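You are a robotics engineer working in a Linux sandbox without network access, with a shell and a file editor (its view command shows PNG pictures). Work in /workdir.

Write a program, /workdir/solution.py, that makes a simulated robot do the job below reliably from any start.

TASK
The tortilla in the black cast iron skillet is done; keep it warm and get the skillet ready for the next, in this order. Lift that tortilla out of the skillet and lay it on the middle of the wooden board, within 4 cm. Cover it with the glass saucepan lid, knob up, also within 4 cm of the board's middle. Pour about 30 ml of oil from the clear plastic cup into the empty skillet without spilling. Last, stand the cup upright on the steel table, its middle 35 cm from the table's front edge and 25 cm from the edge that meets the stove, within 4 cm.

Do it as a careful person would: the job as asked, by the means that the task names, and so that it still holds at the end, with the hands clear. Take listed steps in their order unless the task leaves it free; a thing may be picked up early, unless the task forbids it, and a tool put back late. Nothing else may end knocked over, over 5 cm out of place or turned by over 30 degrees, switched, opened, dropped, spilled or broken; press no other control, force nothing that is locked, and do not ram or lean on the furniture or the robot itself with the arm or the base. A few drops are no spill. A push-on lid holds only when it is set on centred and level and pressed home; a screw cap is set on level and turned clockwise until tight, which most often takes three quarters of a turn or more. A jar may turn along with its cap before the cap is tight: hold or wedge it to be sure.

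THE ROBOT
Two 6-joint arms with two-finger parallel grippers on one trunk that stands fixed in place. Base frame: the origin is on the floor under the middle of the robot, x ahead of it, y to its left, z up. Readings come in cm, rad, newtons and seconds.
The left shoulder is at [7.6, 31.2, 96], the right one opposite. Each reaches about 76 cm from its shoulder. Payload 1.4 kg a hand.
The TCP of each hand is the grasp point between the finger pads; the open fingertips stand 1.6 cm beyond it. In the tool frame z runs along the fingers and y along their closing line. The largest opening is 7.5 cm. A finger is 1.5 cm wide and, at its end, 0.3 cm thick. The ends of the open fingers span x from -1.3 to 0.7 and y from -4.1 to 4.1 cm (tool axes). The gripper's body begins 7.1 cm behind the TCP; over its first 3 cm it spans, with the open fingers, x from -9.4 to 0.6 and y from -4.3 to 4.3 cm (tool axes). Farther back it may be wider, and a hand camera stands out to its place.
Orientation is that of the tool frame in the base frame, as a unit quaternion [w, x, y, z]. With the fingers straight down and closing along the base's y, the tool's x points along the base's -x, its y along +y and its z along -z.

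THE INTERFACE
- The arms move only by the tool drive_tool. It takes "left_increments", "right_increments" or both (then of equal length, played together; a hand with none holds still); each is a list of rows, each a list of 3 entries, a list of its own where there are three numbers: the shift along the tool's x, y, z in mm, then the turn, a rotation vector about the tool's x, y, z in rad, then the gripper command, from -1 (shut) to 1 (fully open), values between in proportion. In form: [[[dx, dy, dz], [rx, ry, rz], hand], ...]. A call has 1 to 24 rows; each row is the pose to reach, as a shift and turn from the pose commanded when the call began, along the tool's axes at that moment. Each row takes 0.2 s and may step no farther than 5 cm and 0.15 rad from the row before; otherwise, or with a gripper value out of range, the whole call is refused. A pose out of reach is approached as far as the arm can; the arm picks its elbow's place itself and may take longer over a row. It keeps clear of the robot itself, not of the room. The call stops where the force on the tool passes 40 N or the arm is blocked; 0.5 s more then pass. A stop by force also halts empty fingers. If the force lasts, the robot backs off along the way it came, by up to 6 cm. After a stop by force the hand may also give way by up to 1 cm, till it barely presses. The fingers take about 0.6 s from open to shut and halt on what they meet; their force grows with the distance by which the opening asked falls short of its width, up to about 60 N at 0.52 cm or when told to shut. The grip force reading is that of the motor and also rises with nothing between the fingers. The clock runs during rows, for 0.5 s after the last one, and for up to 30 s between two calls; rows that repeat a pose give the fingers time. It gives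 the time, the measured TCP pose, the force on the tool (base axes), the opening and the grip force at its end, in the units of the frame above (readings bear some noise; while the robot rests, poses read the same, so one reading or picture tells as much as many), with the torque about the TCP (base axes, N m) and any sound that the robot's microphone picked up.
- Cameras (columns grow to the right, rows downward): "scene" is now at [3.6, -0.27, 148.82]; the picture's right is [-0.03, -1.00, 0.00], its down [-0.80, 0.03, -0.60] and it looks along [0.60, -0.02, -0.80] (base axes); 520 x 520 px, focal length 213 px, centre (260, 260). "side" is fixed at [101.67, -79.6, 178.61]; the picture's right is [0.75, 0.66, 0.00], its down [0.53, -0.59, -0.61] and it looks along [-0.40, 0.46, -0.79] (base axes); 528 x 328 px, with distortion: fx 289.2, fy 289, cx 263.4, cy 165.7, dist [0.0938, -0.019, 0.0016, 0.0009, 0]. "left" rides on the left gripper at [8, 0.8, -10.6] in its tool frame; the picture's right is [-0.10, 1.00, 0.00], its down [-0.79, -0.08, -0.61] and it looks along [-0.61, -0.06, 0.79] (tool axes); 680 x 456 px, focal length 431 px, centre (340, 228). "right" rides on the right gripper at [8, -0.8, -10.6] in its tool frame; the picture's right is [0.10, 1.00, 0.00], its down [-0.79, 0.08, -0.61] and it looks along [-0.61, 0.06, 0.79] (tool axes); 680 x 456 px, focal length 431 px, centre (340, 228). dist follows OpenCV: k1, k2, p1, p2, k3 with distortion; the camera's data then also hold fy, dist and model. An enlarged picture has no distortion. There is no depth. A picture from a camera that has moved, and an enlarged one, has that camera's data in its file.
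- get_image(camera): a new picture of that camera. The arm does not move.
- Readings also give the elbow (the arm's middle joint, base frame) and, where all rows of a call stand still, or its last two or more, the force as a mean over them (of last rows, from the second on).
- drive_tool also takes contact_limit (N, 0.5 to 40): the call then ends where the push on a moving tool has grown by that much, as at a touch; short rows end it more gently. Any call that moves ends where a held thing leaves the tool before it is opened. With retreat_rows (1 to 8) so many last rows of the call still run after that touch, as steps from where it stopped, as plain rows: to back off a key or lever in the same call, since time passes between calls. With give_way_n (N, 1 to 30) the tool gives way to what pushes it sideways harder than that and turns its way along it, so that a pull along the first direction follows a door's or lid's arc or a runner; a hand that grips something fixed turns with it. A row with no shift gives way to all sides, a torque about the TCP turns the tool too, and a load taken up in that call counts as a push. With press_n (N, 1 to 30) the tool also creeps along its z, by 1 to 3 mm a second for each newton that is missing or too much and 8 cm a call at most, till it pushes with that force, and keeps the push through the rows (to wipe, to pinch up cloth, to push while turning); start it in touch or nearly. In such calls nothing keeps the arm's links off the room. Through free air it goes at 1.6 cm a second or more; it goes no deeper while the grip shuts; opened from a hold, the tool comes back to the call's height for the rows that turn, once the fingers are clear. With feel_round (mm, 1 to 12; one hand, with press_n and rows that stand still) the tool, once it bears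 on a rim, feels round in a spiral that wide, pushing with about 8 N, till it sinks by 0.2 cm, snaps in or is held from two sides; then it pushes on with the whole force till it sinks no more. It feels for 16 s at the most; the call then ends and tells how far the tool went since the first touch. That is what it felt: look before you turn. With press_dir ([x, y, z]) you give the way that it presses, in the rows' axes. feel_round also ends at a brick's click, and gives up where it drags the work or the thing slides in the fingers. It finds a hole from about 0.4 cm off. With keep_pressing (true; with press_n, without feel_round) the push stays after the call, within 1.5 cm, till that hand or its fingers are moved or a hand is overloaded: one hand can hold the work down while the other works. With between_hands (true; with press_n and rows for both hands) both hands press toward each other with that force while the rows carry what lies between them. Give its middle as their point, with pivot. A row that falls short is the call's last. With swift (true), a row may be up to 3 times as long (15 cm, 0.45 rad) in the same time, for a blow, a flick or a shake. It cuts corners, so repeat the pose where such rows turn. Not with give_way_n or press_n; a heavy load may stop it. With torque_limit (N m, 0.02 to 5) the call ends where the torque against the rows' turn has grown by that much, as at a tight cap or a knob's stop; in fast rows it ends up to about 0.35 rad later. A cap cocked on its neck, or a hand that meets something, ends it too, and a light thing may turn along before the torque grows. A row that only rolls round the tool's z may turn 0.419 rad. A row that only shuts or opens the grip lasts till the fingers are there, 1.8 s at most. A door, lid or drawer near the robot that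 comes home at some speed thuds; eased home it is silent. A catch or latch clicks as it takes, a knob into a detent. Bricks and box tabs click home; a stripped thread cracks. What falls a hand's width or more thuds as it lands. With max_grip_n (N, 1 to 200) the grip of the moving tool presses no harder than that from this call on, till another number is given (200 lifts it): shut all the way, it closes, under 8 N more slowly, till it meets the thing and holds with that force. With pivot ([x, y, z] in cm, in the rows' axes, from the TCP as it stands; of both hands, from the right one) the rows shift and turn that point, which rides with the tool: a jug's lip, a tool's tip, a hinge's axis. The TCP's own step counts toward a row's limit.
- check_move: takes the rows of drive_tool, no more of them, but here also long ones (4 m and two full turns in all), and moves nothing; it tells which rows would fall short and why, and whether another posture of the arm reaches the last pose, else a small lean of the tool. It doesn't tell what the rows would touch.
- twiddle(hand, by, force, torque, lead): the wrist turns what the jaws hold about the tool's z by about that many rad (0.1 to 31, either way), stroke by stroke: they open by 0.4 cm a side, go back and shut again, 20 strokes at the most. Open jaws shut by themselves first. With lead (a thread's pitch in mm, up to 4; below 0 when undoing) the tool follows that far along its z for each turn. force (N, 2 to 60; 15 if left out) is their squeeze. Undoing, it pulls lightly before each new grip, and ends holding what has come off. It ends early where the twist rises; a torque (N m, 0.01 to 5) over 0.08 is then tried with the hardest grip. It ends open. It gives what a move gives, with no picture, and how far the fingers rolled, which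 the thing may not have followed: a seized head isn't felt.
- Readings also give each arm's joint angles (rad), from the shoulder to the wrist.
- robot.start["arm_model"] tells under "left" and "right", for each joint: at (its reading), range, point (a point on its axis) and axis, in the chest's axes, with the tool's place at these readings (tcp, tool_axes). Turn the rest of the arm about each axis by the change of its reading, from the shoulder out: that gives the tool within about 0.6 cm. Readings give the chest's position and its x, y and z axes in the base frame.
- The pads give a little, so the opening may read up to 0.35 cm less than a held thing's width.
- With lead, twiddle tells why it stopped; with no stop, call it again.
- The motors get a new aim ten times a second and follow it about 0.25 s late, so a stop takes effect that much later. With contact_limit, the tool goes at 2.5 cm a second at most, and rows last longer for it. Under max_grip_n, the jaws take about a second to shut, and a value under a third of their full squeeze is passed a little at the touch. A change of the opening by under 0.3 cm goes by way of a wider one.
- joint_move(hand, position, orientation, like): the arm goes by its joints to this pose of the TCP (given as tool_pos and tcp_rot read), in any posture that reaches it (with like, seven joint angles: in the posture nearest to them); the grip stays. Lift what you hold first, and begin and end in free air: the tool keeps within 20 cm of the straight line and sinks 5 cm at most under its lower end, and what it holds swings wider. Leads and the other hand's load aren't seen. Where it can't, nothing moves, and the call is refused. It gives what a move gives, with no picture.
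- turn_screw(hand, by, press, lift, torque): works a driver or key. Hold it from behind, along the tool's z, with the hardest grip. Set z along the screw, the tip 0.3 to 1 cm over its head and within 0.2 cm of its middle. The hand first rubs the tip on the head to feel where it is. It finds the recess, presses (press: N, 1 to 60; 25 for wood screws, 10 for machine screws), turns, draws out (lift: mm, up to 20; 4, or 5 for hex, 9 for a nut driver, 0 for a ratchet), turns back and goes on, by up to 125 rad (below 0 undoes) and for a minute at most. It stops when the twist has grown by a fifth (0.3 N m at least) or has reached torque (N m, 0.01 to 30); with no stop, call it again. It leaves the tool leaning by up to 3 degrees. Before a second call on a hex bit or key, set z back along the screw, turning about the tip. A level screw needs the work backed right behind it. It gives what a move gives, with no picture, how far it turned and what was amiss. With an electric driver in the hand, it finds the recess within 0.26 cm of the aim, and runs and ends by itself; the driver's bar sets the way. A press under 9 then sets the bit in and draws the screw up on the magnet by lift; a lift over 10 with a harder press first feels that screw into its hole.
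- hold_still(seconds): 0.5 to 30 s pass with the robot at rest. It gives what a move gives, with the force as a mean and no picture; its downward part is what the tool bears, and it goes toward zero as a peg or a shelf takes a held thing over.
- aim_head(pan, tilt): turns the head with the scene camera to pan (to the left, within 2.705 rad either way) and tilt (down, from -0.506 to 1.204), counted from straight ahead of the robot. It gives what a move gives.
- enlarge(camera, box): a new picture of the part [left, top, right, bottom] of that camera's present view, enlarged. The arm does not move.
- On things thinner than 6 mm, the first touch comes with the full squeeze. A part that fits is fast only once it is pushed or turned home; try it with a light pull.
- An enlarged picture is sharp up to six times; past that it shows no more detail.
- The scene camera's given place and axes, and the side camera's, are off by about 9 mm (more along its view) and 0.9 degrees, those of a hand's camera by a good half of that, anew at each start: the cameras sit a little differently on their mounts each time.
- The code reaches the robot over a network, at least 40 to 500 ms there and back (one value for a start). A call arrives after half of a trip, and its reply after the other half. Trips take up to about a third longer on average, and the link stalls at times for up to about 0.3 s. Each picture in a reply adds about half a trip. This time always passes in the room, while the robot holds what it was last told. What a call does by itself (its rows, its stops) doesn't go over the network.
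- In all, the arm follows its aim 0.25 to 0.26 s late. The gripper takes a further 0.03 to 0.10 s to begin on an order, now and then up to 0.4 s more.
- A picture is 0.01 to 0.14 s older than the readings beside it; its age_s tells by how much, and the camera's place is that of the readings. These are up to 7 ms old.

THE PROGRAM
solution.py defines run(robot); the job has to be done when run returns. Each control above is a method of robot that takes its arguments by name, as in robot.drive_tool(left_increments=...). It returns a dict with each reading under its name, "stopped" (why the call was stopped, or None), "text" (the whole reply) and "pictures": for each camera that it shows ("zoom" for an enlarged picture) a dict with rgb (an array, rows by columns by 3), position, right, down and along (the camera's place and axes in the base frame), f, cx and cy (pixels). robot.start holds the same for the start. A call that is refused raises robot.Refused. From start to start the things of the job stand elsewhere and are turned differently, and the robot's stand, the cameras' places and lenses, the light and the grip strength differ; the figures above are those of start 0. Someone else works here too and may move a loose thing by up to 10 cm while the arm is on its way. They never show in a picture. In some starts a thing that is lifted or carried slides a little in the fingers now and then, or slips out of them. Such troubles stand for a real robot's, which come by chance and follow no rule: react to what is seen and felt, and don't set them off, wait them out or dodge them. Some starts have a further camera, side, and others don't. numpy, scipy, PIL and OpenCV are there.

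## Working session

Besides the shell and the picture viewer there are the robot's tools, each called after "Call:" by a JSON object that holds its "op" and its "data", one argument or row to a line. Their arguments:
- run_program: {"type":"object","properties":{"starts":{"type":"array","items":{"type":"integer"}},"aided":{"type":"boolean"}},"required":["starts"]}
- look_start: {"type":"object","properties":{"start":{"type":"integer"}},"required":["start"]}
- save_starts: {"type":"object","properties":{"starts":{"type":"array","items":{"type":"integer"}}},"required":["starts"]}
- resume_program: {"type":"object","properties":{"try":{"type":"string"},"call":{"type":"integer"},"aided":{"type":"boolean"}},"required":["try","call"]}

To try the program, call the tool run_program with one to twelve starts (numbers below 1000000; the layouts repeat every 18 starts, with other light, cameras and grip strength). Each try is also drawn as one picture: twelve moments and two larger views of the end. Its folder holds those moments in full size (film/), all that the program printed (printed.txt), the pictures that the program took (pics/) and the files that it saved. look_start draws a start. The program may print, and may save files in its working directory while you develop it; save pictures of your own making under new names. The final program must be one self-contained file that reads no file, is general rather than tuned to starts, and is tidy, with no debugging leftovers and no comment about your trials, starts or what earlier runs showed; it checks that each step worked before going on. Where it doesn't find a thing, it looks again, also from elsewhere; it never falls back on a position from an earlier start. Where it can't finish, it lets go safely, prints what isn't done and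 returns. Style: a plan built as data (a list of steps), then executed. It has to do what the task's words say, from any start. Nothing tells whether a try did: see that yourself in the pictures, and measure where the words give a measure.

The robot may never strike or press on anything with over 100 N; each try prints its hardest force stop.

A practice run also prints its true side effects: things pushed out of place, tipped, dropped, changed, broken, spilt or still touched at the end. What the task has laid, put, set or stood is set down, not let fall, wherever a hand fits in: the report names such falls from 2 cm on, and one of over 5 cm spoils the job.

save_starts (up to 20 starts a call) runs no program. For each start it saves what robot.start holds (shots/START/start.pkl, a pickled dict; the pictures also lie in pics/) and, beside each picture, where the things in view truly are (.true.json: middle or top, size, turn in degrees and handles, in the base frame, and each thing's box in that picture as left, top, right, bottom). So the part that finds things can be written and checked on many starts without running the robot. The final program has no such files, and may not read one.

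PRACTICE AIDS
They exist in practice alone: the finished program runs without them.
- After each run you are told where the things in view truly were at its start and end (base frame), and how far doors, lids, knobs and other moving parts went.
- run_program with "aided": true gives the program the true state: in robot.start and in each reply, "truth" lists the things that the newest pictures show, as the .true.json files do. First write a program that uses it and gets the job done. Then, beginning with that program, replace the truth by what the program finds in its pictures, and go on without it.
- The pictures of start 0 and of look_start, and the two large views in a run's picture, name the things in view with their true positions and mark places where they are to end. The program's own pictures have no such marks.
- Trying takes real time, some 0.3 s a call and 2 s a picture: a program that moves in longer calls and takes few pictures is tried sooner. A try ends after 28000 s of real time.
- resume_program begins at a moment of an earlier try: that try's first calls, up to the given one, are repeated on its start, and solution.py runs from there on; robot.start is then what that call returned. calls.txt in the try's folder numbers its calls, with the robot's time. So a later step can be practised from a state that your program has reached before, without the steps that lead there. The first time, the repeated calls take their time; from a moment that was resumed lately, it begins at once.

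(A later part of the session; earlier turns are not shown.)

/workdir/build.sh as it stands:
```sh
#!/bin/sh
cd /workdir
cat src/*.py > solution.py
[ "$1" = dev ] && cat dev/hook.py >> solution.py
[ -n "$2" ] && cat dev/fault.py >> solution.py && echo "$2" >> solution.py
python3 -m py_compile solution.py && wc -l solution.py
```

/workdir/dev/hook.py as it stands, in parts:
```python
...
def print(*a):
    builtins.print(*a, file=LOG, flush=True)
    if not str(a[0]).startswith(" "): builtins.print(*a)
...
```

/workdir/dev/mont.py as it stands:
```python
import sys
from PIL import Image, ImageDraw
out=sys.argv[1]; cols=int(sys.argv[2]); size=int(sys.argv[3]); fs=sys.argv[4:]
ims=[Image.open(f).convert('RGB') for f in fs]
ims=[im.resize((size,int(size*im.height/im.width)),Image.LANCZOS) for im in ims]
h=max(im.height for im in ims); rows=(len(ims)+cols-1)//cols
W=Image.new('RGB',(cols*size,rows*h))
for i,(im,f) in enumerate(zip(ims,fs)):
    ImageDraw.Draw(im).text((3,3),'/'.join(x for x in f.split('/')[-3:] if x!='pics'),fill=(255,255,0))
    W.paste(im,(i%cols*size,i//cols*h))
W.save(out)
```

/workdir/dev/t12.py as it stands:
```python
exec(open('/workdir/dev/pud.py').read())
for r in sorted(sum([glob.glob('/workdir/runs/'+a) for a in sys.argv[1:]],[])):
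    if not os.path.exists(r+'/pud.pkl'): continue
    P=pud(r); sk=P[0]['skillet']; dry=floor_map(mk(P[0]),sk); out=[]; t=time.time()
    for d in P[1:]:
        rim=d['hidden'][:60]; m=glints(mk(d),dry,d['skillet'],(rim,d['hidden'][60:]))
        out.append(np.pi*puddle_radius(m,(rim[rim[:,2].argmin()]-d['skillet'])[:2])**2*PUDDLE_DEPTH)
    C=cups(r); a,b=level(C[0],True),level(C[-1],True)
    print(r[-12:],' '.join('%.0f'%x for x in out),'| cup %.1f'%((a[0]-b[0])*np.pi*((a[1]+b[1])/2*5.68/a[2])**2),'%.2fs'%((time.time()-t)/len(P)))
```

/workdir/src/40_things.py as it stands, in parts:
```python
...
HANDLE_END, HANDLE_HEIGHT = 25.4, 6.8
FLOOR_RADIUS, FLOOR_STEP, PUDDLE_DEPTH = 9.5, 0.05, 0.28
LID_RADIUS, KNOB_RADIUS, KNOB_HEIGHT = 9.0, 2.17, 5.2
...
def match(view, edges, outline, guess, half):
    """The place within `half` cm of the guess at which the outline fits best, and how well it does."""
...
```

Call:
{"op": "run_program", "data": {
  "starts": [204,214,219,212],
  "aided": true
}}

```text
start 204: the program ran to its end; ended at 349 s after 218 calls; force stops 0; side effects: spilled 82 ml or g; something was spilt; picture: runs/023_start204/film.png
truly, at the start (base frame, cm): tortilla middle [64.2, -40.0, 90.6], its own corners [[71.3, -39.9, 90.6], [64.1, -33.1, 90.6], [57.2, -40.2, 90.6], [64.4, -47.0, 90.6]], 100% lying open; board top [44.0, -8.0, 92.2], turned -90.0 degrees; saucepan lid middle [51.1, 27.5, 92.9], turned -93.0 degrees; deli cup middle [74.2, -20.5, 93.8], turned -9.0 degrees; cast iron skillet middle [70.8, -40.1, 93.4], turned 2.0 degrees; steel table top [70.0, 48.1, 90.0], turned -90.0 degrees; hot plate knob middle [48.2, -44.0, 80.0], turned to 180.0 degrees (shut 0.0, open 180.0); wooden board middle [44.0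, -8.0, 91.1], turned -90.0 degrees; middle drawer middle [46.9, 48.2, 75.4], slid to 0.0 (shut 0.0, open 38.0); cooler handle middle [60.7, 59.5, 100.0], turned to 112.0 degrees (shut 112.0, open 0.0); offset spatula middle [42.0, 74.9, 91.4], turned -90.0 degrees; right drawer middle [46.9, 0.9, 75.4], slid to 0.0 (shut 0.0, open 38.0)
truly, at the end (base frame, cm): tortilla middle [42.1, -6.1, 92.4], its own corners [[46.7, -0.8, 92.3], [36.9, -1.6, 92.3], [37.5, -11.5, 92.8], [47.4, -10.7, 92.3]], 100% lying open; board top [44.0, -8.0, 92.2], turned -90.0 degrees; saucepan lid middle [51.1, 27.5, 92.9], turned -93.0 degrees; deli cup middle [64.3, -6.2, 93.8], turned -8.0 degrees; cast iron skillet middle [70.5, -40.4, 93.4], turned 6.0 degrees; steel table top [70.0, 48.1, 90.0], turned -90.0 degrees; middle drawer middle [46.9, 48.2, 75.4], slid to 0.0 (shut 0.0, open 38.0); hot plate knob middle [48.2, -44.0, 80.0], turned to 180.0 degrees (shut 0.0, open 180.0); cooler handle middle [60.7, 59.5, 100.0], turned to 112.0 degrees (shut 112.0, open 0.0); offset spatula middle [42.0, 74.9, 91.4], turned -90.0 degrees
truly, parts that move: hot plate knob turns from 0 (shut) to 180 (open) degrees: 180 at the start, 180 to 180 on the way, 180 at the end; middle drawer slides from 0 (shut) to 380 (open) mm: 0 at the start, 0 to 0 on the way, 0 at the end; cooler handle turns from 112 (shut) to 0 (open) degrees: 112 at the start, 112 to 112 on the way, 112 at the end; right drawer slides from 0 (shut) to 380 (open) mm: 0 at the start, 0 to 0 on the way, 0 at the end; press lever turns from 0 (shut) to 183 (open) degrees: 183 at the start, 183 to 183 on the way, 183 at the end
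dumped
Done, with about 33 ml of oil in the skillet.

start 214: the program ran to its end; ended at 268 s after 171 calls; force stops 0; side effects: spilled 78 ml or g; something was spilt; picture: runs/023_start214/film.png
truly, at the start (base frame, cm): tortilla middle [61.8, -39.8, 90.6], its own corners [[61.8, -46.9, 90.6], [68.7, -39.9, 90.6], [61.8, -32.8, 90.6], [54.8, -39.8, 90.6]], 100% lying open; board top [44.0, -8.0, 92.2], turned -90.0 degrees; saucepan lid middle [48.3, 32.3, 92.9], turned 12.0 degrees; deli cup middle [69.9, -16.5, 93.8], turned -87.0 degrees; cast iron skillet middle [61.6, -46.4, 93.4], turned -89.0 degrees; steel table top [70.0, 48.1, 90.0], turned -90.0 degrees; hot plate knob middle [48.2, -44.0, 80.0], turned to 180.0 degrees (shut 0.0, open 180.0); wooden board middle [44.0, -8.0, 91.1], turned -90.0 degrees; middle drawer middle [46.9, 48.2, 75.4], slid to 0.0 (shut 0.0, open 38.0); cooler handle middle [60.7, 59.5, 100.0], turned to 112.0 degrees (shut 112.0, open 0.0); offset spatula middle [42.0, 74.9, 91.4], turned -90.0 degrees; right drawer middle [46.9, 0.9, 75.4], slid to 0.0 (shut 0.0, open 38.0)
truly, at the end (base frame, cm): tortilla middle [41.8, -7.7, 92.4], its own corners [[46.6, -12.6, 92.3], [46.6, -2.8, 92.3], [36.7, -2.8, 92.3], [36.9, -12.7, 92.9]], 100% lying open; board top [44.0, -8.0, 92.2], turned -90.0 degrees; saucepan lid middle [48.3, 32.3, 92.9], turned 12.0 degrees; deli cup middle [66.3, -4.1, 93.8], turned -77.0 degrees; cast iron skillet middle [61.6, -46.4, 93.4], turned -89.0 degrees; steel table top [70.0, 48.1, 90.0], turned -90.0 degrees; hot plate knob middle [48.2, -44.0, 80.0], turned to 180.0 degrees (shut 0.0, open 180.0); middle drawer middle [46.9, 48.2, 75.4], slid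 to 0.0 (shut 0.0, open 38.0); offset spatula middle [42.0, 74.9, 91.4], turned -90.0 degrees; cooler handle middle [60.7, 59.5, 100.0], turned to 112.0 degrees (shut 112.0, open 0.0)
truly, parts that move: hot plate knob turns from 0 (shut) to 180 (open) degrees: 180 at the start, 180 to 180 on the way, 180 at the end; middle drawer slides from 0 (shut) to 380 (open) mm: 0 at the start, 0 to 0 on the way, 0 at the end; cooler handle turns from 112 (shut) to 0 (open) degrees: 112 at the start, 112 to 112 on the way, 112 at the end; right drawer slides from 0 (shut) to 380 (open) mm: 0 at the start, 0 to 0 on the way, 0 at the end; press lever turns from 0 (shut) to 183 (open) degrees: 183 at the start, 183 to 183 on the way, 183 at the end
!! 57 drive_tool None ["right hand out of reach, approached as far as the arm can: row 3 (row 3: the arm can't tak"]
dumped
Done, with about 32 ml of oil in the skillet.

start 219: the program ran to its end; ended at 321 s after 163 calls; force stops 0; side effects: spilled 79 ml or g; something was spilt; picture: runs/023_start219/film.png
truly, at the start (base frame, cm): tortilla middle [63.7, -53.2, 90.6], its own corners [[56.7, -53.9, 90.6], [64.4, -60.1, 90.6], [70.7, -52.6, 90.6], [63.0, -46.3, 90.6]], 100% lying open; board top [44.0, -18.0, 92.2], turned -90.0 degrees; saucepan lid middle [51.0, 17.0, 92.9], turned 7.0 degrees; deli cup middle [73.6, -27.7, 93.8], turned -179.0 degrees; cast iron skillet middle [57.1, -53.6, 93.4], turned -173.0 degrees; steel table top [70.0, 38.1, 90.0], turned -90.0 degrees; middle drawer middle [46.9, 38.2, 75.4], slid to 0.0 (shut 0.0, open 38.0); hot plate knob middle [48.2, -54.0, 80.0], turned to 180.0 degrees (shut 0.0, open 180.0); cooler handle middle [60.7, 49.5, 100.0],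 turned to 112.0 degrees (shut 112.0, open 0.0); wooden board middle [44.0, -18.0, 91.1], turned -90.0 degrees; offset spatula middle [42.0, 64.9, 91.4], turned -90.0 degrees; cooler lid middle [70.3, 49.5, 107.8], turned to -0.0 degrees (shut 0.0, open 108.0)
truly, at the end (base frame, cm): tortilla middle [43.2, -17.3, 92.5], its own corners [[38.6, -22.5, 92.3], [48.4, -21.7, 92.3], [47.6, -11.9, 92.3], [37.7, -13.1, 92.3]], 100% lying open; board top [44.0, -18.0, 92.2], turned -90.0 degrees; saucepan lid middle [51.0, 17.0, 92.9], turned 7.0 degrees; deli cup middle [66.0, -13.8, 93.8], turned 159.0 degrees; cast iron skillet middle [57.1, -53.6, 93.4], turned -173.0 degrees; steel table top [70.0, 38.1, 90.0], turned -90.0 degrees; offset spatula middle [42.0, 64.9, 91.4], turned -90.0 degrees; hot plate knob middle [48.2, -54.0, 80.0], turned to 180.0 degrees (shut 0.0, open 180.0); cooler handle middle [60.7, 49.5, 100.0], turned to 112.0 degrees (shut 112.0, open 0.0); middle drawer middle [46.9, 38.2, 75.4], slid to 0.0 (shut 0.0, open 38.0); wooden board middle [44.0, -18.0, 91.1], turned -90.0 degrees
truly, parts that move: middle drawer slides from 0 (shut) to 380 (open) mm: 0 at the start, 0 to 0 on the way, 0 at the end; hot plate knob turns from 0 (shut) to 180 (open) degrees: 180 at the start, 180 to 180 on the way, 180 at the end; cooler handle turns from 112 (shut) to 0 (open) degrees: 112 at the start, 112 to 112 on the way, 112 at the end; cooler lid turns from 0 (shut) to 108 (open) degrees: -0 at the start, -0 to -0 on the way, -0 at the end; right drawer slides from 0 (shut) to 380 (open) mm: 0 at the start, 0 to 0 on the way, 0 at the end; press lever turns from 0 (shut) to 183 (open) degrees: 183 at the start, 183 to 183 on the way, 183 at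 the end
dumped
Done, with about 32 ml of oil in the skillet.

start 212: the program ran to its end; ended at 354 s after 242 calls; force stops 0; side effects: spilled 78 ml or g; something was spilt; picture: runs/023_start212/film.png
truly, at the start (base frame, cm): tortilla middle [54.7, -51.6, 90.6], its own corners [[59.5, -56.7, 90.6], [59.8, -46.9, 90.6], [49.9, -46.4, 90.6], [49.6, -56.3, 90.6]], 100% lying open; board top [44.0, -18.0, 92.2], turned -90.0 degrees; saucepan lid middle [43.9, 17.2, 92.9], turned -92.0 degrees; deli cup middle [76.9, -29.7, 93.8], turned -17.0 degrees; cast iron skillet middle [59.0, -56.6, 93.4], turned -46.0 degrees; middle drawer middle [46.9, 38.2, 75.4], slid to 0.0 (shut 0.0, open 38.0); hot plate knob middle [48.2, -54.0, 80.0], turned to 180.0 degrees (shut 0.0, open 180.0); cooler handle middle [60.7, 49.5, 100.0], turned to 112.0 degrees (shut 112.0, open 0.0); wooden board middle [44.0, -18.0, 91.1], turned -90.0 degrees; offset spatula middle [42.0, 64.9, 91.4], turned -90.0 degrees; cooler lid middle [70.3, 49.5, 107.8], turned to -0.0 degrees (shut 0.0, open 108.0)
truly, at the end (base frame, cm): tortilla middle [43.6, -17.9, 92.4], its own corners [[50.6, -18.7, 92.3], [44.3, -11.1, 92.3], [36.6, -17.4, 92.3], [42.8, -24.8, 92.6]], 100% lying open; board top [44.0, -18.0, 92.2], turned -90.0 degrees; saucepan lid middle [43.9, 17.2, 92.9], turned -92.0 degrees; deli cup middle [66.1, -14.0, 93.8], turned 24.0 degrees; cast iron skillet middle [59.0, -56.6, 93.4], turned -46.0 degrees; offset spatula middle [42.0, 64.9, 91.4], turned -90.0 degrees; hot plate knob middle [48.2, -54.0, 80.0], turned to 180.0 degrees (shut 0.0, open 180.0); cooler handle middle [60.7, 49.5, 100.0], turned to 112.0 degrees (shut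 112.0, open 0.0); middle drawer middle [46.9, 38.2, 75.4], slid to 0.0 (shut 0.0, open 38.0); wooden board middle [44.0, -18.0, 91.1], turned -90.0 degrees
truly, parts that move: middle drawer slides from 0 (shut) to 380 (open) mm: 0 at the start, 0 to 0 on the way, 0 at the end; hot plate knob turns from 0 (shut) to 180 (open) degrees: 180 at the start, 180 to 180 on the way, 180 at the end; cooler handle turns from 112 (shut) to 0 (open) degrees: 112 at the start, 112 to 112 on the way, 112 at the end; cooler lid turns from 0 (shut) to 108 (open) degrees: -0 at the start, -0 to -0 on the way, -0 at the end; right drawer slides from 0 (shut) to 380 (open) mm: 0 at the start, 0 to 0 on the way, 0 at the end; press lever turns from 0 (shut) to 183 (open) degrees: 183 at the start, 183 to 183 on the way, 183 at the end
dumped
FAILED cup_is_in_place False 188 t=272
Done, with about 32 ml of oil in the skillet.
```

```bash
cd /workdir; ./build.sh dev 'calib(False)'; python3 dev/t12.py '023*' | cut -c1-200
```

```text
1332 solution.py
023_start204 0 0 0 0 0 0 0 0 0 0 8 11 14 15 17 19 22 24 25 25 26 27 28 33 33 33 | cup 54.8 0.10s
023_start212 0 0 0 0 0 0 0 0 0 0 0 0 0 1 5 7 9 11 15 18 20 22 23 24 24 24 25 26 27 27 28 32 32 32 | cup 70.1 0.08s
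023_start214 0 0 0 0 0 0 0 2 6 10 13 16 18 19 20 20 21 23 26 28 32 32 32 | cup 72.0 0.10s
023_start219 0 0 0 0 0 0 0 0 2 4 8 12 15 18 20 22 23 25 28 32 32 32 | cup 52.3 0.08s
```

Call:
{"op": "run_program", "data": {
  "starts": [204,214],
  "aided": true
}}

```text
start 204: the program ran to its end; ended at 170 s after 97 calls; force stops 0; side effects: spilled 107 ml or g; something was spilt; picture: runs/024_start204/film.png
truly, at the start (base frame, cm): tortilla middle [64.2, -40.0, 90.6], its own corners [[71.3, -39.9, 90.6], [64.1, -33.1, 90.6], [57.2, -40.2, 90.6], [64.4, -47.0, 90.6]], 100% lying open; board top [44.0, -8.0, 92.2], turned -90.0 degrees; saucepan lid middle [51.1, 27.5, 92.9], turned -93.0 degrees; deli cup middle [74.2, -20.5, 93.8], turned -9.0 degrees; cast iron skillet middle [70.8, -40.1, 93.4], turned 2.0 degrees; steel table top [70.0, 48.1, 90.0], turned -90.0 degrees; hot plate knob middle [48.2, -44.0, 80.0], turned to 180.0 degrees (shut 0.0, open 180.0); wooden board middle [44.0, -8.0, 91.1], turned -90.0 degrees; middle drawer middle [46.9, 48.2, 75.4], slid to 0.0 (shut 0.0, open 38.0); cooler handle middle [60.7, 59.5, 100.0], turned to 112.0 degrees (shut 112.0, open 0.0); offset spatula middle [42.0, 74.9, 91.4], turned -90.0 degrees; right drawer middle [46.9, 0.9, 75.4], slid to 0.0 (shut 0.0, open 38.0)
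truly, at the end (base frame, cm): tortilla middle [64.2, -40.0, 90.6], its own corners [[71.3, -39.9, 90.6], [64.1, -33.1, 90.6], [57.2, -40.2, 90.6], [64.4, -47.0, 90.6]], 100% lying open; board top [44.0, -8.0, 92.2], turned -90.0 degrees; saucepan lid middle [51.1, 27.5, 92.9], turned -93.0 degrees; deli cup middle [64.7, -6.0, 93.8], turned -16.0 degrees; cast iron skillet middle [70.8, -40.1, 93.4], turned 2.0 degrees; steel table top [70.0, 48.1, 90.0], turned -90.0 degrees; middle drawer middle [46.9, 48.2, 75.4], slid to 0.0 (shut 0.0, open 38.0); hot plate knob middle [48.2, -44.0, 80.0], turned to 180.0 degrees (shut 0.0, open 180.0); cooler handle middle [60.7, 59.5, 100.0], turned to 112.0 degrees (shut 112.0, open 0.0); offset spatula middle [42.0, 74.9, 91.4], turned -90.0 degrees
truly, parts that move: hot plate knob turns from 0 (shut) to 180 (open) degrees: 180 at the start, 180 to 180 on the way, 180 at the end; middle drawer slides from 0 (shut) to 380 (open) mm: 0 at the start, 0 to 0 on the way, 0 at the end; cooler handle turns from 112 (shut) to 0 (open) degrees: 112 at the start, 112 to 112 on the way, 112 at the end; right drawer slides from 0 (shut) to 380 (open) mm: 0 at the start, 0 to 0 on the way, 0 at the end; press lever turns from 0 (shut) to 183 (open) degrees: 183 at the start, 183 to 183 on the way, 183 at the end
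!! 66 drive_tool None ['right hand out of reach, approached as far as the arm can: row 2 (row 2: the arm is stretc']
dumped
Done, with about 0 ml of oil in the skillet.

start 214: the program ran to its end; ended at 150 s after 79 calls; force stops 0; side effects: spilled 107 ml or g; something was spilt; picture: runs/024_start214/film.png
truly, at the start (base frame, cm): tortilla middle [61.8, -39.8, 90.6], its own corners [[61.8, -46.9, 90.6], [68.7, -39.9, 90.6], [61.8, -32.8, 90.6], [54.8, -39.8, 90.6]], 100% lying open; board top [44.0, -8.0, 92.2], turned -90.0 degrees; saucepan lid middle [48.3, 32.3, 92.9], turned 12.0 degrees; deli cup middle [69.9, -16.5, 93.8], turned -87.0 degrees; cast iron skillet middle [61.6, -46.4, 93.4], turned -89.0 degrees; steel table top [70.0, 48.1, 90.0], turned -90.0 degrees; hot plate knob middle [48.2, -44.0, 80.0], turned to 180.0 degrees (shut 0.0, open 180.0); wooden board middle [44.0, -8.0, 91.1], turned -90.0 degrees; middle drawer middle [46.9, 48.2, 75.4], slid to 0.0 (shut 0.0, open 38.0); cooler handle middle [60.7, 59.5, 100.0], turned to 112.0 degrees (shut 112.0, open 0.0); offset spatula middle [42.0, 74.9, 91.4], turned -90.0 degrees; right drawer middle [46.9, 0.9, 75.4], slid to 0.0 (shut 0.0, open 38.0)
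truly, at the end (base frame, cm): tortilla middle [61.8, -39.8, 90.6], its own corners [[61.8, -46.9, 90.6], [68.7, -39.9, 90.6], [61.8, -32.8, 90.6], [54.8, -39.8, 90.6]], 100% lying open; board top [44.0, -8.0, 92.2], turned -90.0 degrees; saucepan lid middle [48.3, 32.3, 92.9], turned 12.0 degrees; deli cup middle [65.7, -4.5, 93.8], turned -80.0 degrees; cast iron skillet middle [61.6, -46.4, 93.4], turned -89.0 degrees; steel table top [70.0, 48.1, 90.0], turned -90.0 degrees; hot plate knob middle [48.2, -44.0, 80.0], turned to 180.0 degrees (shut 0.0, open 180.0); middle drawer middle [46.9, 48.2, 75.4], slid to 0.0 (shut 0.0, open 38.0); offset spatula middle [42.0, 74.9, 91.4], turned -90.0 degrees; cooler handle middle [60.7, 59.5, 100.0], turned to 112.0 degrees (shut 112.0, open 0.0)
truly, parts that move: hot plate knob turns from 0 (shut) to 180 (open) degrees: 180 at the start, 180 to 180 on the way, 180 at the end; middle drawer slides from 0 (shut) to 380 (open) mm: 0 at the start, 0 to 0 on the way, 0 at the end; cooler handle turns from 112 (shut) to 0 (open) degrees: 112 at the start, 112 to 112 on the way, 112 at the end; right drawer slides from 0 (shut) to 380 (open) mm: 0 at the start, 0 to 0 on the way, 0 at the end; press lever turns from 0 (shut) to 183 (open) degrees: 183 at the start, 183 to 183 on the way, 183 at the end
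dumped
Done, with about 0 ml of oil in the skillet.
```

```bash
cd /workdir; sed -i 's/PUDDLE_DEPTH = 9.5, 0.05, 0.28/PUDDLE_DEPTH = 9.5, 0.05, 0.265/' src/40_things.py; cut -c1-230 runs/023_start204/log.txt | head -90
```

```text
 step clear_hands True 4 t=10
   see 8 board False 0.55 None 
   see 12 board False 0.42 None 
   see 16 board False 0.43 None 
   see 20 board True 0.56 [44.65 -7.77 92.2 ] [0.65 0.23]
   fingers 21 right 0 at [ 22.84 -51.07 104.93] lead [-0.06 -0.09  0.07] dR [-0.31 -0.3  -0.2 ] F [1.2, -0.4, 0.4] gap 0.0
       tortilla [64.2, -40.0, 90.6] tilt None z 90.6 open 1.0 | cup [74.2, -20.5, 93.8] tilt 0 z [90.0, 97.7] open 
   grip <lambda> 15 [0] [13.2] 0.0s
 step line_up_head True 29 t=42
   see 31 board True 0.58 [44.19 -8.45 92.2 ] [ 0.19 -0.45]
   see 35 skillet True 0.69 [ 64.88 -42.01  90.  ] [ 0.47 -1.69]
   see 39 tortilla True 1.04 [ 64.42 -41.35  90.5 ] [ 0.22 -1.35]
   see 43 cup True 0.81 [ 74.69 -21.54  90.  ] [ 0.49 -1.04]
   see 47 lid True 0.67 [51.42 27.03 90.  ] [ 0.32 -0.47]
   spot [64.69 -6.85 90.  ] handle 3.0000000000000004 2.0
 step survey True 49 t=58
   see 51 tortilla True 1.04 [ 64.43 -41.36  90.5 ] [ 0.23 -1.36]
   grip pinch_pose 35 [0] [3.9] 0.2s
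   still 54 tortilla True 0.80 tortilla [64.2, -40.0, 90.6] tilt None z 90.6 open 1.0
     lead 55 right miss [-0.22 -0.07 -0.36] [ 0.16  0.54 -0.25] at [ 61.5  -40.68  96.1 ] lead [ 0.03  0.14 -1.  ] dR [ 0.3   0.98 -0.14] F [-0.6, -0.3, 1.7] gap 7.5
     lead 56 right miss [ 0.02 -0.09  0.56] [-0.01 -0.79 -0.15] at [ 61.26 -40.66  93.88] lead [ 0.05  0.05 -0.44] dR [ 0.3   0.19 -0.29] F [1.7, 0.0, 0.9] gap 7.5
     lead 57 right miss [ 0.01 -0.02  0.74] [-0.16 -0.52  0.04] at [ 61.27 -40.73  92.5 ] lead [0.06 0.03 0.31] dR [ 0.14 -0.32 -0.24] F [4.9, 0.1, 1.1] gap 7.5
     lead 58 right miss [-0.04 -0.03  0.42] [-0.04 -0.38  0.08] at [ 61.32 -40.72  92.82] lead [ 0.02 -0.    0.73] dR [ 0.1  -0.71 -0.16] F [6.1, -1.4, 0.0] gap 7.5
     lead 59 right miss [ 0.04 -0.02  0.39] [-0.06 -0.64  0.08] at [ 61.24 -40.73  92.85] lead [ 0.06 -0.02  1.13] dR [ 0.04 -1.34 -0.08] F [2.7, -0.6, -0.7] gap 7.5
     lead 60 right miss [-0.02  0.   -0.23] [-0.19  0.36  0.01] at [ 61.3  -40.75  93.47] lead [ 0.04 -0.02  0.9 ] dR [-0.14 -0.99 -0.07] F [5.7, -0.9, 1.3] gap 7.5
   still 61 tortilla True 0.64 tortilla [64.2, -40.0, 90.6] tilt None z 90.6 open 1.0
     press 62 roll 0.2 M 0.00 Fz 2.4 pitch 35.7 [ 61.77 -40.74  90.36] 7.5 tortilla [64.2, -40.0, 90.6] tilt None z 90.6 open 1.0
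     press 63 roll 0.2 M -0.10 Fz 4.5 pitch 38.5 [ 62.81 -41.1   90.03] 7.5 tortilla [64.8, -39.9, 90.6] tilt None z 90.6 open 1.0
     press 64 roll -0.8 M -0.16 Fz 7.4 pitch 39.3 [ 62.96 -41.25  89.89] 7.49 tortilla [64.8, -40.1, 90.6] tilt None z 90.6 open 1.0
     press 65 roll -2.0 M -0.22 Fz 8.6 pitch 38.1 [ 62.56 -41.18  89.78] 7.49 tortilla [64.7, -40.2, 90.6] tilt None z 90.6 open 1.0
     press 66 roll -2.5 M 0.05 Fz 8.9 pitch 37.2 [ 62.52 -41.09  89.77] 7.5 tortilla [64.6, -40.2, 90.6] tilt None z 90.6 open 1.0
     press 67 roll -2.6 M 0.07 Fz 9.7 pitch 37.9 [ 62.78 -40.98  89.77] 0.71 tortilla [64.5, -41.4, 91.6] tilt None z 94.4 open 0.64
   fingers 67 right 0 at [ 62.32 -40.82  91.29] lead [0. 0. 0.] dR [ 2.59 13.01 -0.2 ] F [0.0, 0.3, 9.7] gap 0.71
       tortilla [64.5, -41.4, 91.6] tilt None z 94.4 open 0.64 | cup [74.2, -20.5, 93.8] tilt 0 z [90.0, 97.7] open 
   hold 67 at [ 62.32 -40.82  91.29] lead [0. 0. 0.] dR [ 2.59 13.01 -0.2 ] F [0.0, 0.3, 9.7] gap 0.71 tortilla [64.5, -41.4, 91.6] tilt None z 94.4 open 0.64
   grip pinch_pose 20 [0] [9.0] 0.0s
   hold 72 at [ 52.57 -39.03 103.04] lead [-0.07  0.09  0.96] dR [-0.07 -1.43 -0.11] F [-5.9, 1.3, -5.5] gap 0.67 tortilla [54.2, -39.8, 101.0] tilt None z 106.3 open 0.34
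     lead 74 right miss [-0.2   0.04 -0.48] [-0.26  0.63  0.63] at [ 41.96  -9.86 104.48] lead [-0.27  0.13  0.48] dR [ 0.59 -0.51  0.44] F [1.5, -0.1, 0.0] gap 0.66
   hold 74 at [ 41.96  -9.86 104.48] lead [-0.27  0.13  0.48] dR [ 0.59 -0.51  0.44] F [1.5, -0.1, 0.0] gap 0.66 tortilla [43.0, -8.4, 102.5] tilt None z 107.9 open 0.36
   still 76 board True 0.50 board [44.0, -8.0, 91.1] tilt 0 z [90.0, 92.2] open 
     lead 77 right miss [ 0.07  0.08 -0.15] [0.12 0.03 0.07] at [41.69 -9.9  98.42] lead [-0.2   0.21  0.32] dR [ 0.72 -0.48  0.51] F [4.8, 3.2, 1.9] gap 0.66
     lead 78 right miss [ 0.11 -0.01  0.03] [-0.02  0.13  0.03] at [41.65 -9.81 96.24] lead [-0.1   0.2   0.35] dR [ 0.7  -0.35  0.53] F [4.2, 1.5, -0.1] gap 0.66
     lead 79 right miss [ 0.02 -0.07 -0.28] [-0.14  0.21 -0.1 ] at [41.74 -9.75 95.35] lead [-0.08  0.13  0.07] dR [ 0.56 -0.14  0.44] F [1.1, 0.2, 0.0] gap 0.66
     lead 80 right miss [-0.01 -0.11 -0.29] [-0.45  0.5  -0.15] at [41.77 -9.71 94.36] lead [-0.09  0.01 -0.21] dR [0.11 0.36 0.29] F [4.0, 1.7, 3.8] gap 0.67
   fingers 81 right 7.5 at [41.73 -9.71 94.28] lead [-0.05  0.01 -0.13] dR [0.04 0.23 0.15] F [2.0, 1.8, 1.8] gap 7.48
       tortilla [42.1, -6.1, 92.4] tilt None z 92.8 open 1.0 | cup [74.2, -20.5, 93.8] tilt 0 z [90.0, 97.7] open 
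 step lay_tortilla True 85 t=126
   see 86 board True 0.56 [44.16 -8.52 92.2 ] [ 0.16 -0.52]
   see 88 tortilla True 1.06 [42.28 -6.79 92.2 ] [ 0.18 -0.69]
 step tortilla_is_laid True 88 t=128
   see 90 skillet True 0.65 [ 64.87 -41.94  90.  ] [ 0.46 -1.5 ]
   see 94 cup True 0.81 [ 74.72 -21.54  90.  ] [ 0.52 -1.04]
   grip wall_pose 58 [30, 0] [4.5, 3.1] 0.3s
   still 98 cup True 0.57 cup [74.2, -20.5, 93.8] tilt 0 z [90.0, 97.7] open 
     lead 99 right miss [0.29 0.17 1.42] [ 0.38 -1.81 -0.15] at [ 71.7  -16.94  98.15] lead [0.33 0.43 0.9 ] dR [ 0.27 -1.52  0.34] F [0.1, -0.1, 0.2] gap 4.07
     lead 100 right miss [-0.33 -0.22  0.12] [-0.12  0.62 -0.17] at [ 72.32 -16.55  98.03] lead [0.01 0.21 1.02] dR [ 0.13 -0.91  0.16] F [6.8, 0.6, -0.8] gap 4.07
     lead 101 right miss [-0.05 -0.11 -1.11] [-0.24  1.28 -0.18] at [ 72.04 -16.66  98.68] lead [-0.04  0.1  -0.09] dR [-0.11  0.38 -0.02] F [-6.5, -0.9, -1.2] gap 4.07
     lead 102 right miss [-0.08 -0.02 -0.85] [0.05 0.53 0.06] at [ 72.07 -16.75  97.42] lead [-0.12  0.07 -0.93] dR [-0.05  0.91  0.04] F [7.8, 1.4, 1.6] gap 4.07
     lead 103 right miss [ 0.05 -0.07  0.24] [ 0.07 -0.12 -0.03] at [ 71.94 -16.7   95.33] lead [-0.06  0.   -0.69] dR [0.01 0.79 0.01] F [8.1, 0.4, 1.9] gap 4.07
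   still 104 cup False 0.19 cup [74.2, -20.5, 93.8] tilt 0 z [90.0, 97.7] open 
   see 109 cup True 0.81 [ 73.75 -22.37  90.  ] [ 0.45 -1.07]
   grip wall_pose 56 [30, 0] [4.2, 3.5] 0.3s
   still 113 cup True 0.60 cup [73.3, -21.3, 93.8] tilt 0 z [90.0, 97.7] open 
     lead 114 right miss [ 0.08 -0.08  0.89] [ 0.2  -1.35 -0.16] at [ 71.   -17.49  98.68] lead [0.21 0.26 0.3 ] dR [ 0.02 -0.98  0.45] F [0.0, -1.4, 0.6] gap 4.07
     lead 115 right miss [-0.3  -0.11 -1.77] [-0.4   2.61 -0.29] at [ 71.38 -17.46 100.34] lead [-0.09  0.15 -1.47] dR [-0.4   1.63  0.15] F [-12.3, -1.4, -2.9] gap 4.07
   see 118 cup True 0.82 [ 74.18 -23.34  90.  ] [ 0.58 -1.04]
   grip wall_pose 58 [20, 0] [5.0, 3.1] 0.2s
   still 122 cup True 0.65 cup [73.6, -22.3, 93.8] tilt 0 z [90.0, 97.7] open 
     lead 123 right miss [ 0.04 -0.05  1.1 ] [ 0.13 -1.42 -0.1 ] at [ 72.42 -18.07  98.47] lead [0.16 0.25 0.7 ] dR [ 0.13 -1.3   0.46] F [10.1, 0.9, 2.1] gap 4.07
     lead 124 right miss [-0.34 -0.1  -1.  ] [-0.42  2.09 -0.14] at [ 72.8  -18.02  99.47] lead [-0.19  0.14 -0.3 ] dR [-0.31  0.79  0.32] F [4.3, 0.0, 1.4] gap 4.07
     lead 125 right miss [ 0.15  0.01 -0.37] [ 0.09 -0.07 -0.21] at [ 72.31 -18.13  97.94] lead [-0.04  0.15 -0.67] dR [-0.21  0.72  0.11] F [-7.1, -0.4, -1.5] gap 4.07
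     lead 126 right miss [-0.    0.02 -0.92] [ 0.17  0.48 -0.14] at [ 72.46 -18.14  97.49] lead [-0.04  0.17 -1.58] dR [-0.04  1.21 -0.03] F [0.9, 0.1, 2.5] gap 4.07
     lead 127 right miss [ 0.03 -0.    0.63] [ 0.12 -0.47 -0.07] at [ 72.43 -18.12  94.94] lead [-0.02  0.16 -0.95] dR [ 0.08  0.73 -0.1 ] F [-6.1, -1.2, 0.4] gap 4.07
     lead 128 right miss [ 0.04 -0.03  0.63] [ 0.12 -0.47 -0.07] at [ 72.42 -18.09  94.94] lead [ 0.02  0.13 -0.32] dR [ 0.2   0.26 -0.17] F [-3.0, -0.5, -1.2] gap 4.07
     lead 129 right miss [-0.03 -0.03  0.38] [ 0.01 -0.28  0.03] at [ 72.49 -18.09  95.19] lead [-0.02  0.1   0.07] dR [ 0.21 -0.02 -0.14] F [-1.1, -0.4, 0.3] gap 4.07
     lead 130 right miss [0.02 0.02 0.61] [ 0.01 -0.28  0.03] at [ 72.44 -18.14  94.96] lead [0.   0.11 0.68] dR [ 0.23 -0.31 -0.11] F [-6.0, -1.4, -1.7] gap 4.07
   still 131 cup True 0.21 cup [73.6, -22.3, 93.8] tilt 0 z [90.0, 97.7] open 
   fingers 132 right 0 at [ 72.46 -18.24  95.29] lead [-0.02  0.21  0.35] dR [ 0.46 -0.23  0.15] F [2.6, 0.1, 0.9] gap 0.69
       tortilla [42.1, -6.1, 92.4] tilt None z 92.8 open 1.0 | cup [73.4, -23.1, 94.1] tilt 3 z [89.8, 98.4] open 
   hold 132 at [ 72.46 -18.24  95.29] lead [-0.02  0.21  0.35] dR [ 0.46 -0.23  0.15] F [2.6, 0.1, 0.9] gap 0.69 cup [73.4, -23.1, 94.1] tilt 3 z [89.8, 98.4] open 
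   hold 134 at [ 71.96 -18.26  97.58] lead [0.48 0.23 2.46] dR [ 0.67 -3.41  0.13] F [7.7, 2.4, -0.2] gap 0.67 cup [73.0, -23.1, 97.7] tilt 3 z [93.5, 101.9] open 
   hold 135 at [ 69.43 -18.69 103.63] lead [0.07 0.04 1.97] dR [ 0.19 -2.23  0.17] F [2.0, 0.5, -1.9] gap 0.67 cup [70.1, -23.5, 102.0] tilt 2 z [97.9, 106.2] open 
   hold 136 at [ 67.64 -30.58 102.57] lead [ 0.15 -0.47  1.8 ] dR [ 0.15 -2.35 -0.75] F [4.5, 1.1, -1.0] gap 0.67 cup [65.8, -35.3, 100.9] tilt 3 z [96.8, 105.1] open 
   still 139 skillet True 0.52 skillet [70.5, -40.4, 93.4] tilt 0 z [90.0, 96.8] open 
   hold 140 at [ 67.25 -32.66 103.57] lead [ 0.19 -0.09  1.86] dR [-0.06 -2.9  -0.11] F [7.5, -1.6, 0.9] gap 0.67 cup [65.6, -35.0, 99.8] tilt 42 z [91.7, 107.8] open 
   oil 142 t=224.2 0.0 ml tilt 39.6 cup [65.6, -35.0, 99.8] tilt 42 z [91.7, 107.8] open 
   hold 143 at [ 67.25 -32.69 103.72] lead [ 0.16 -0.2   1.93] dR [ 0.23 -2.98 -0.01] F [4.8, 0.0, -0.8] gap 0.67 cup [65.6, -34.9, 99.9] tilt 43 z [91.8, 108.0] open 
   oil 144 t=225.8 0.0 ml tilt 40.6 cup [65.6, -34.9, 99.9] tilt 43 z [91.8, 108.0] open 
   hold 145 at [ 67.26 -32.93 103.88] lead [ 0.12 -0.1   1.98] dR [ 0.19 -3.02 -0.08] F [5.9, -0.3, 0.0] gap 0.67 cup [65.5, -35.0, 100.0] tilt 44 z [91.8, 108.2] open 
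   oil 146 t=227.3 0.0 ml tilt 41.9 cup [65.5, -35.0, 100.0] tilt 44 z [91.8, 108.2] open 
```

```bash
cd /workdir; python3 - <<'EOF'
import glob,re,collections,numpy as np
S=collections.defaultdict(list)
for f in sorted(glob.glob('runs/0[12]*/log.txt')):
    if f<'runs/018': continue
    for l in open(f):
        m=re.match(r'\s+(see|still) (\d+) (\w+) (True|False) ([\d.-]+)',l)
        if m: S[m[1],m[3],m[4]].append((float(m[5]),f[5:8]+f[14:17]))
for k in sorted(S):
    v=sorted(S[k]); print(k,len(v),'median %.2f'%v[len(v)//2][0],v[:7] if k[2]=='True' else v[-9:])
EOF
ls runs/023_start204/pics | head -20
```

```text
('see', 'board', 'False') 12 median 0.43 [(0.43, '021204'), (0.43, '021204'), (0.43, '023204'), (0.43, '024204'), (0.43, '024204'), (0.54, '024204'), (0.55, '020204'), (0.55, '021204'), (0.55, '023204')]
('see', 'board', 'True') 202 median 0.90 [(0.55, '018111'), (0.55, '020111'), (0.55, '020204'), (0.55, '020204'), (0.56, '020204'), (0.56, '020204'), (0.56, '021204')]
('see', 'cup', 'False') 4 median 0.20 [(0.14, '022221'), (0.17, '021202'), (0.2, '022221'), (0.54, '024204')]
('see', 'cup', 'True') 121 median 0.80 [(0.55, '023204'), (0.56, '024204'), (0.57, '023219'), (0.58, '022219'), (0.59, '022218'), (0.6, '022218'), (0.6, '022219')]
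('see', 'lid', 'False') 2 median 0.49 [(0.21, '021214'), (0.49, '022220')]
('see', 'lid', 'True') 176 median 0.86 [(0.59, '022218'), (0.65, '024204'), (0.66, '020204'), (0.67, '020204'), (0.67, '020204'), (0.67, '022219'), (0.67, '023204')]
('see', 'skillet', 'True') 67 median 0.74 [(0.65, '023204'), (0.68, '020204'), (0.68, '021204'), (0.69, '018201'), (0.69, '020204'), (0.69, '021204'), (0.69, '022219')]
('see', 'tortilla', 'False') 4 median 0.99 [(0.93, '022219'), (0.96, '022218'), (0.99, '022221'), (1.01, '022220')]
('see', 'tortilla', 'True') 136 median 0.96 [(0.66, '022218'), (0.66, '022218'), (0.68, '022219'), (0.69, '022220'), (0.7, '022220'), (0.72, '022219'), (0.72, '022219')]
('still', 'board', 'True') 69 median 0.71 [(0.45, '021204'), (0.49, '020204'), (0.49, '021204'), (0.5, '023204'), (0.52, '020204'), (0.6, '022219'), (0.61, '020202')]
('still', 'cup', 'False') 8 median 0.18 [(0.04, '023212'), (0.17, '021204'), (0.17, '022218'), (0.17, '022219'), (0.18, '022221'), (0.19, '021204'), (0.19, '023204'), (0.2, '020111')]
('still', 'cup', 'True') 77 median 0.53 [(0.2, '021217'), (0.2, '023212'), (0.2, '023219'), (0.21, '018201'), (0.21, '021202'), (0.21, '021214'), (0.21, '023204')]
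('still', 'lid', 'False') 2 median 0.14 [(0.12, '021214'), (0.14, '022219')]
('still', 'lid', 'True') 83 median 0.64 [(0.31, '022220'), (0.33, '022219'), (0.34, '018111'), (0.35, '022219'), (0.36, '018111'), (0.37, '018203'), (0.38, '018113')]
('still', 'skillet', 'True') 31 median 0.56 [(0.41, '021202'), (0.41, '023219'), (0.43, '022219'), (0.44, '020206'), (0.47, '020111'), (0.48, '020207'), (0.48, '021210')]
('still', 'tortilla', 'True') 78 median 0.70 [(0.33, '022218'), (0.34, '022219'), (0.42, '022220'), (0.43, '018200'), (0.44, '020206'), (0.45, '018111'), (0.47, '020111')]
000_left.json
000_left.png
000_right.json
000_right.png
000_scene.json
000_scene.png
000_side.json
000_side.png
007_zoom.json
007_zoom.png
010_zoom.json
010_zoom.png
012_zoom.json
012_zoom.png
014_zoom.json
014_zoom.png
017_zoom.json
017_zoom.png
019_zoom.json
019_zoom.png
```

```bash
cd /workdir; python3 dev/mont.py /tmp/m.png 4 480 runs/023_start204/pics/007_zoom.png runs/023_start204/pics/010_zoom.png runs/023_start204/pics/014_zoom.png runs/023_start204/pics/033_zoom.png runs/020_start111/pics/007_zoom.png runs/020_start111/pics/010_zoom.png runs/021_start213/pics/007_zoom.png runs/021_start213/pics/010_zoom.png; ls runs/023_start204/pics | sed -n 20,40p | tr '\n' ' '; ls runs/020_start111/pics | sed -n 9,20p | tr '\n' ' '; grep "see.*board" runs/020_start111/log.txt
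```

```text
019_zoom.png 021_zoom.json 021_zoom.png 023_zoom.json 023_zoom.png 031_zoom.json 031_zoom.png 037_zoom.json 037_zoom.png 039_zoom.json 039_zoom.png 042_zoom.json 042_zoom.png 044_zoom.json 044_zoom.png 046_zoom.json 046_zoom.png 048_zoom.json 048_zoom.png 051_zoom.json 051_zoom.png 005_zoom.json 005_zoom.png 007_zoom.json 007_zoom.png 013_zoom.json 013_zoom.png 018_zoom.json 018_zoom.png 020_zoom.json 020_zoom.png 022_zoom.json 022_zoom.png    see 6 board True 0.55 [ 42.   -19.17  92.2 ] [-2.   -1.17]
   see 15 board True 0.87 [ 43.98 -17.85  92.2 ] [-0.02  0.15]
   see 67 board True 0.89 [ 43.92 -17.85  92.2 ] [-0.08  0.15]
   see 102 board True 0.88 [ 43.93 -17.84  92.2 ] [-0.07  0.16]
   see 222 board True 0.88 [ 43.91 -17.84  92.2 ] [-0.09  0.16]
   see 226 board True 0.88 [ 43.91 -17.85  92.2 ] [-0.09  0.15]Traceback (most recent call last):
  File "/workdir/dev/mont.py", line 4, in <module>
    ims=[Image.open(f).convert('RGB') for f in fs]
         ~~~~~~~~~~^^^
    fp = builtins.open(filename, "rb")
FileNotFoundError: [Errno 2] No such file or directory: 'runs/023_start204/pics/033_zoom.png'
```

```bash
cd /workdir; P=runs/023_start204/pics; python3 dev/mont.py /tmp/m.png 4 480 $P/007_zoom.png $P/010_zoom.png $P/014_zoom.png $P/037_zoom.png runs/020_start111/pics/005_zoom.png runs/020_start111/pics/007_zoom.png $P/031_zoom.png $P/048_zoom.png
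```

```text
(no output)
```

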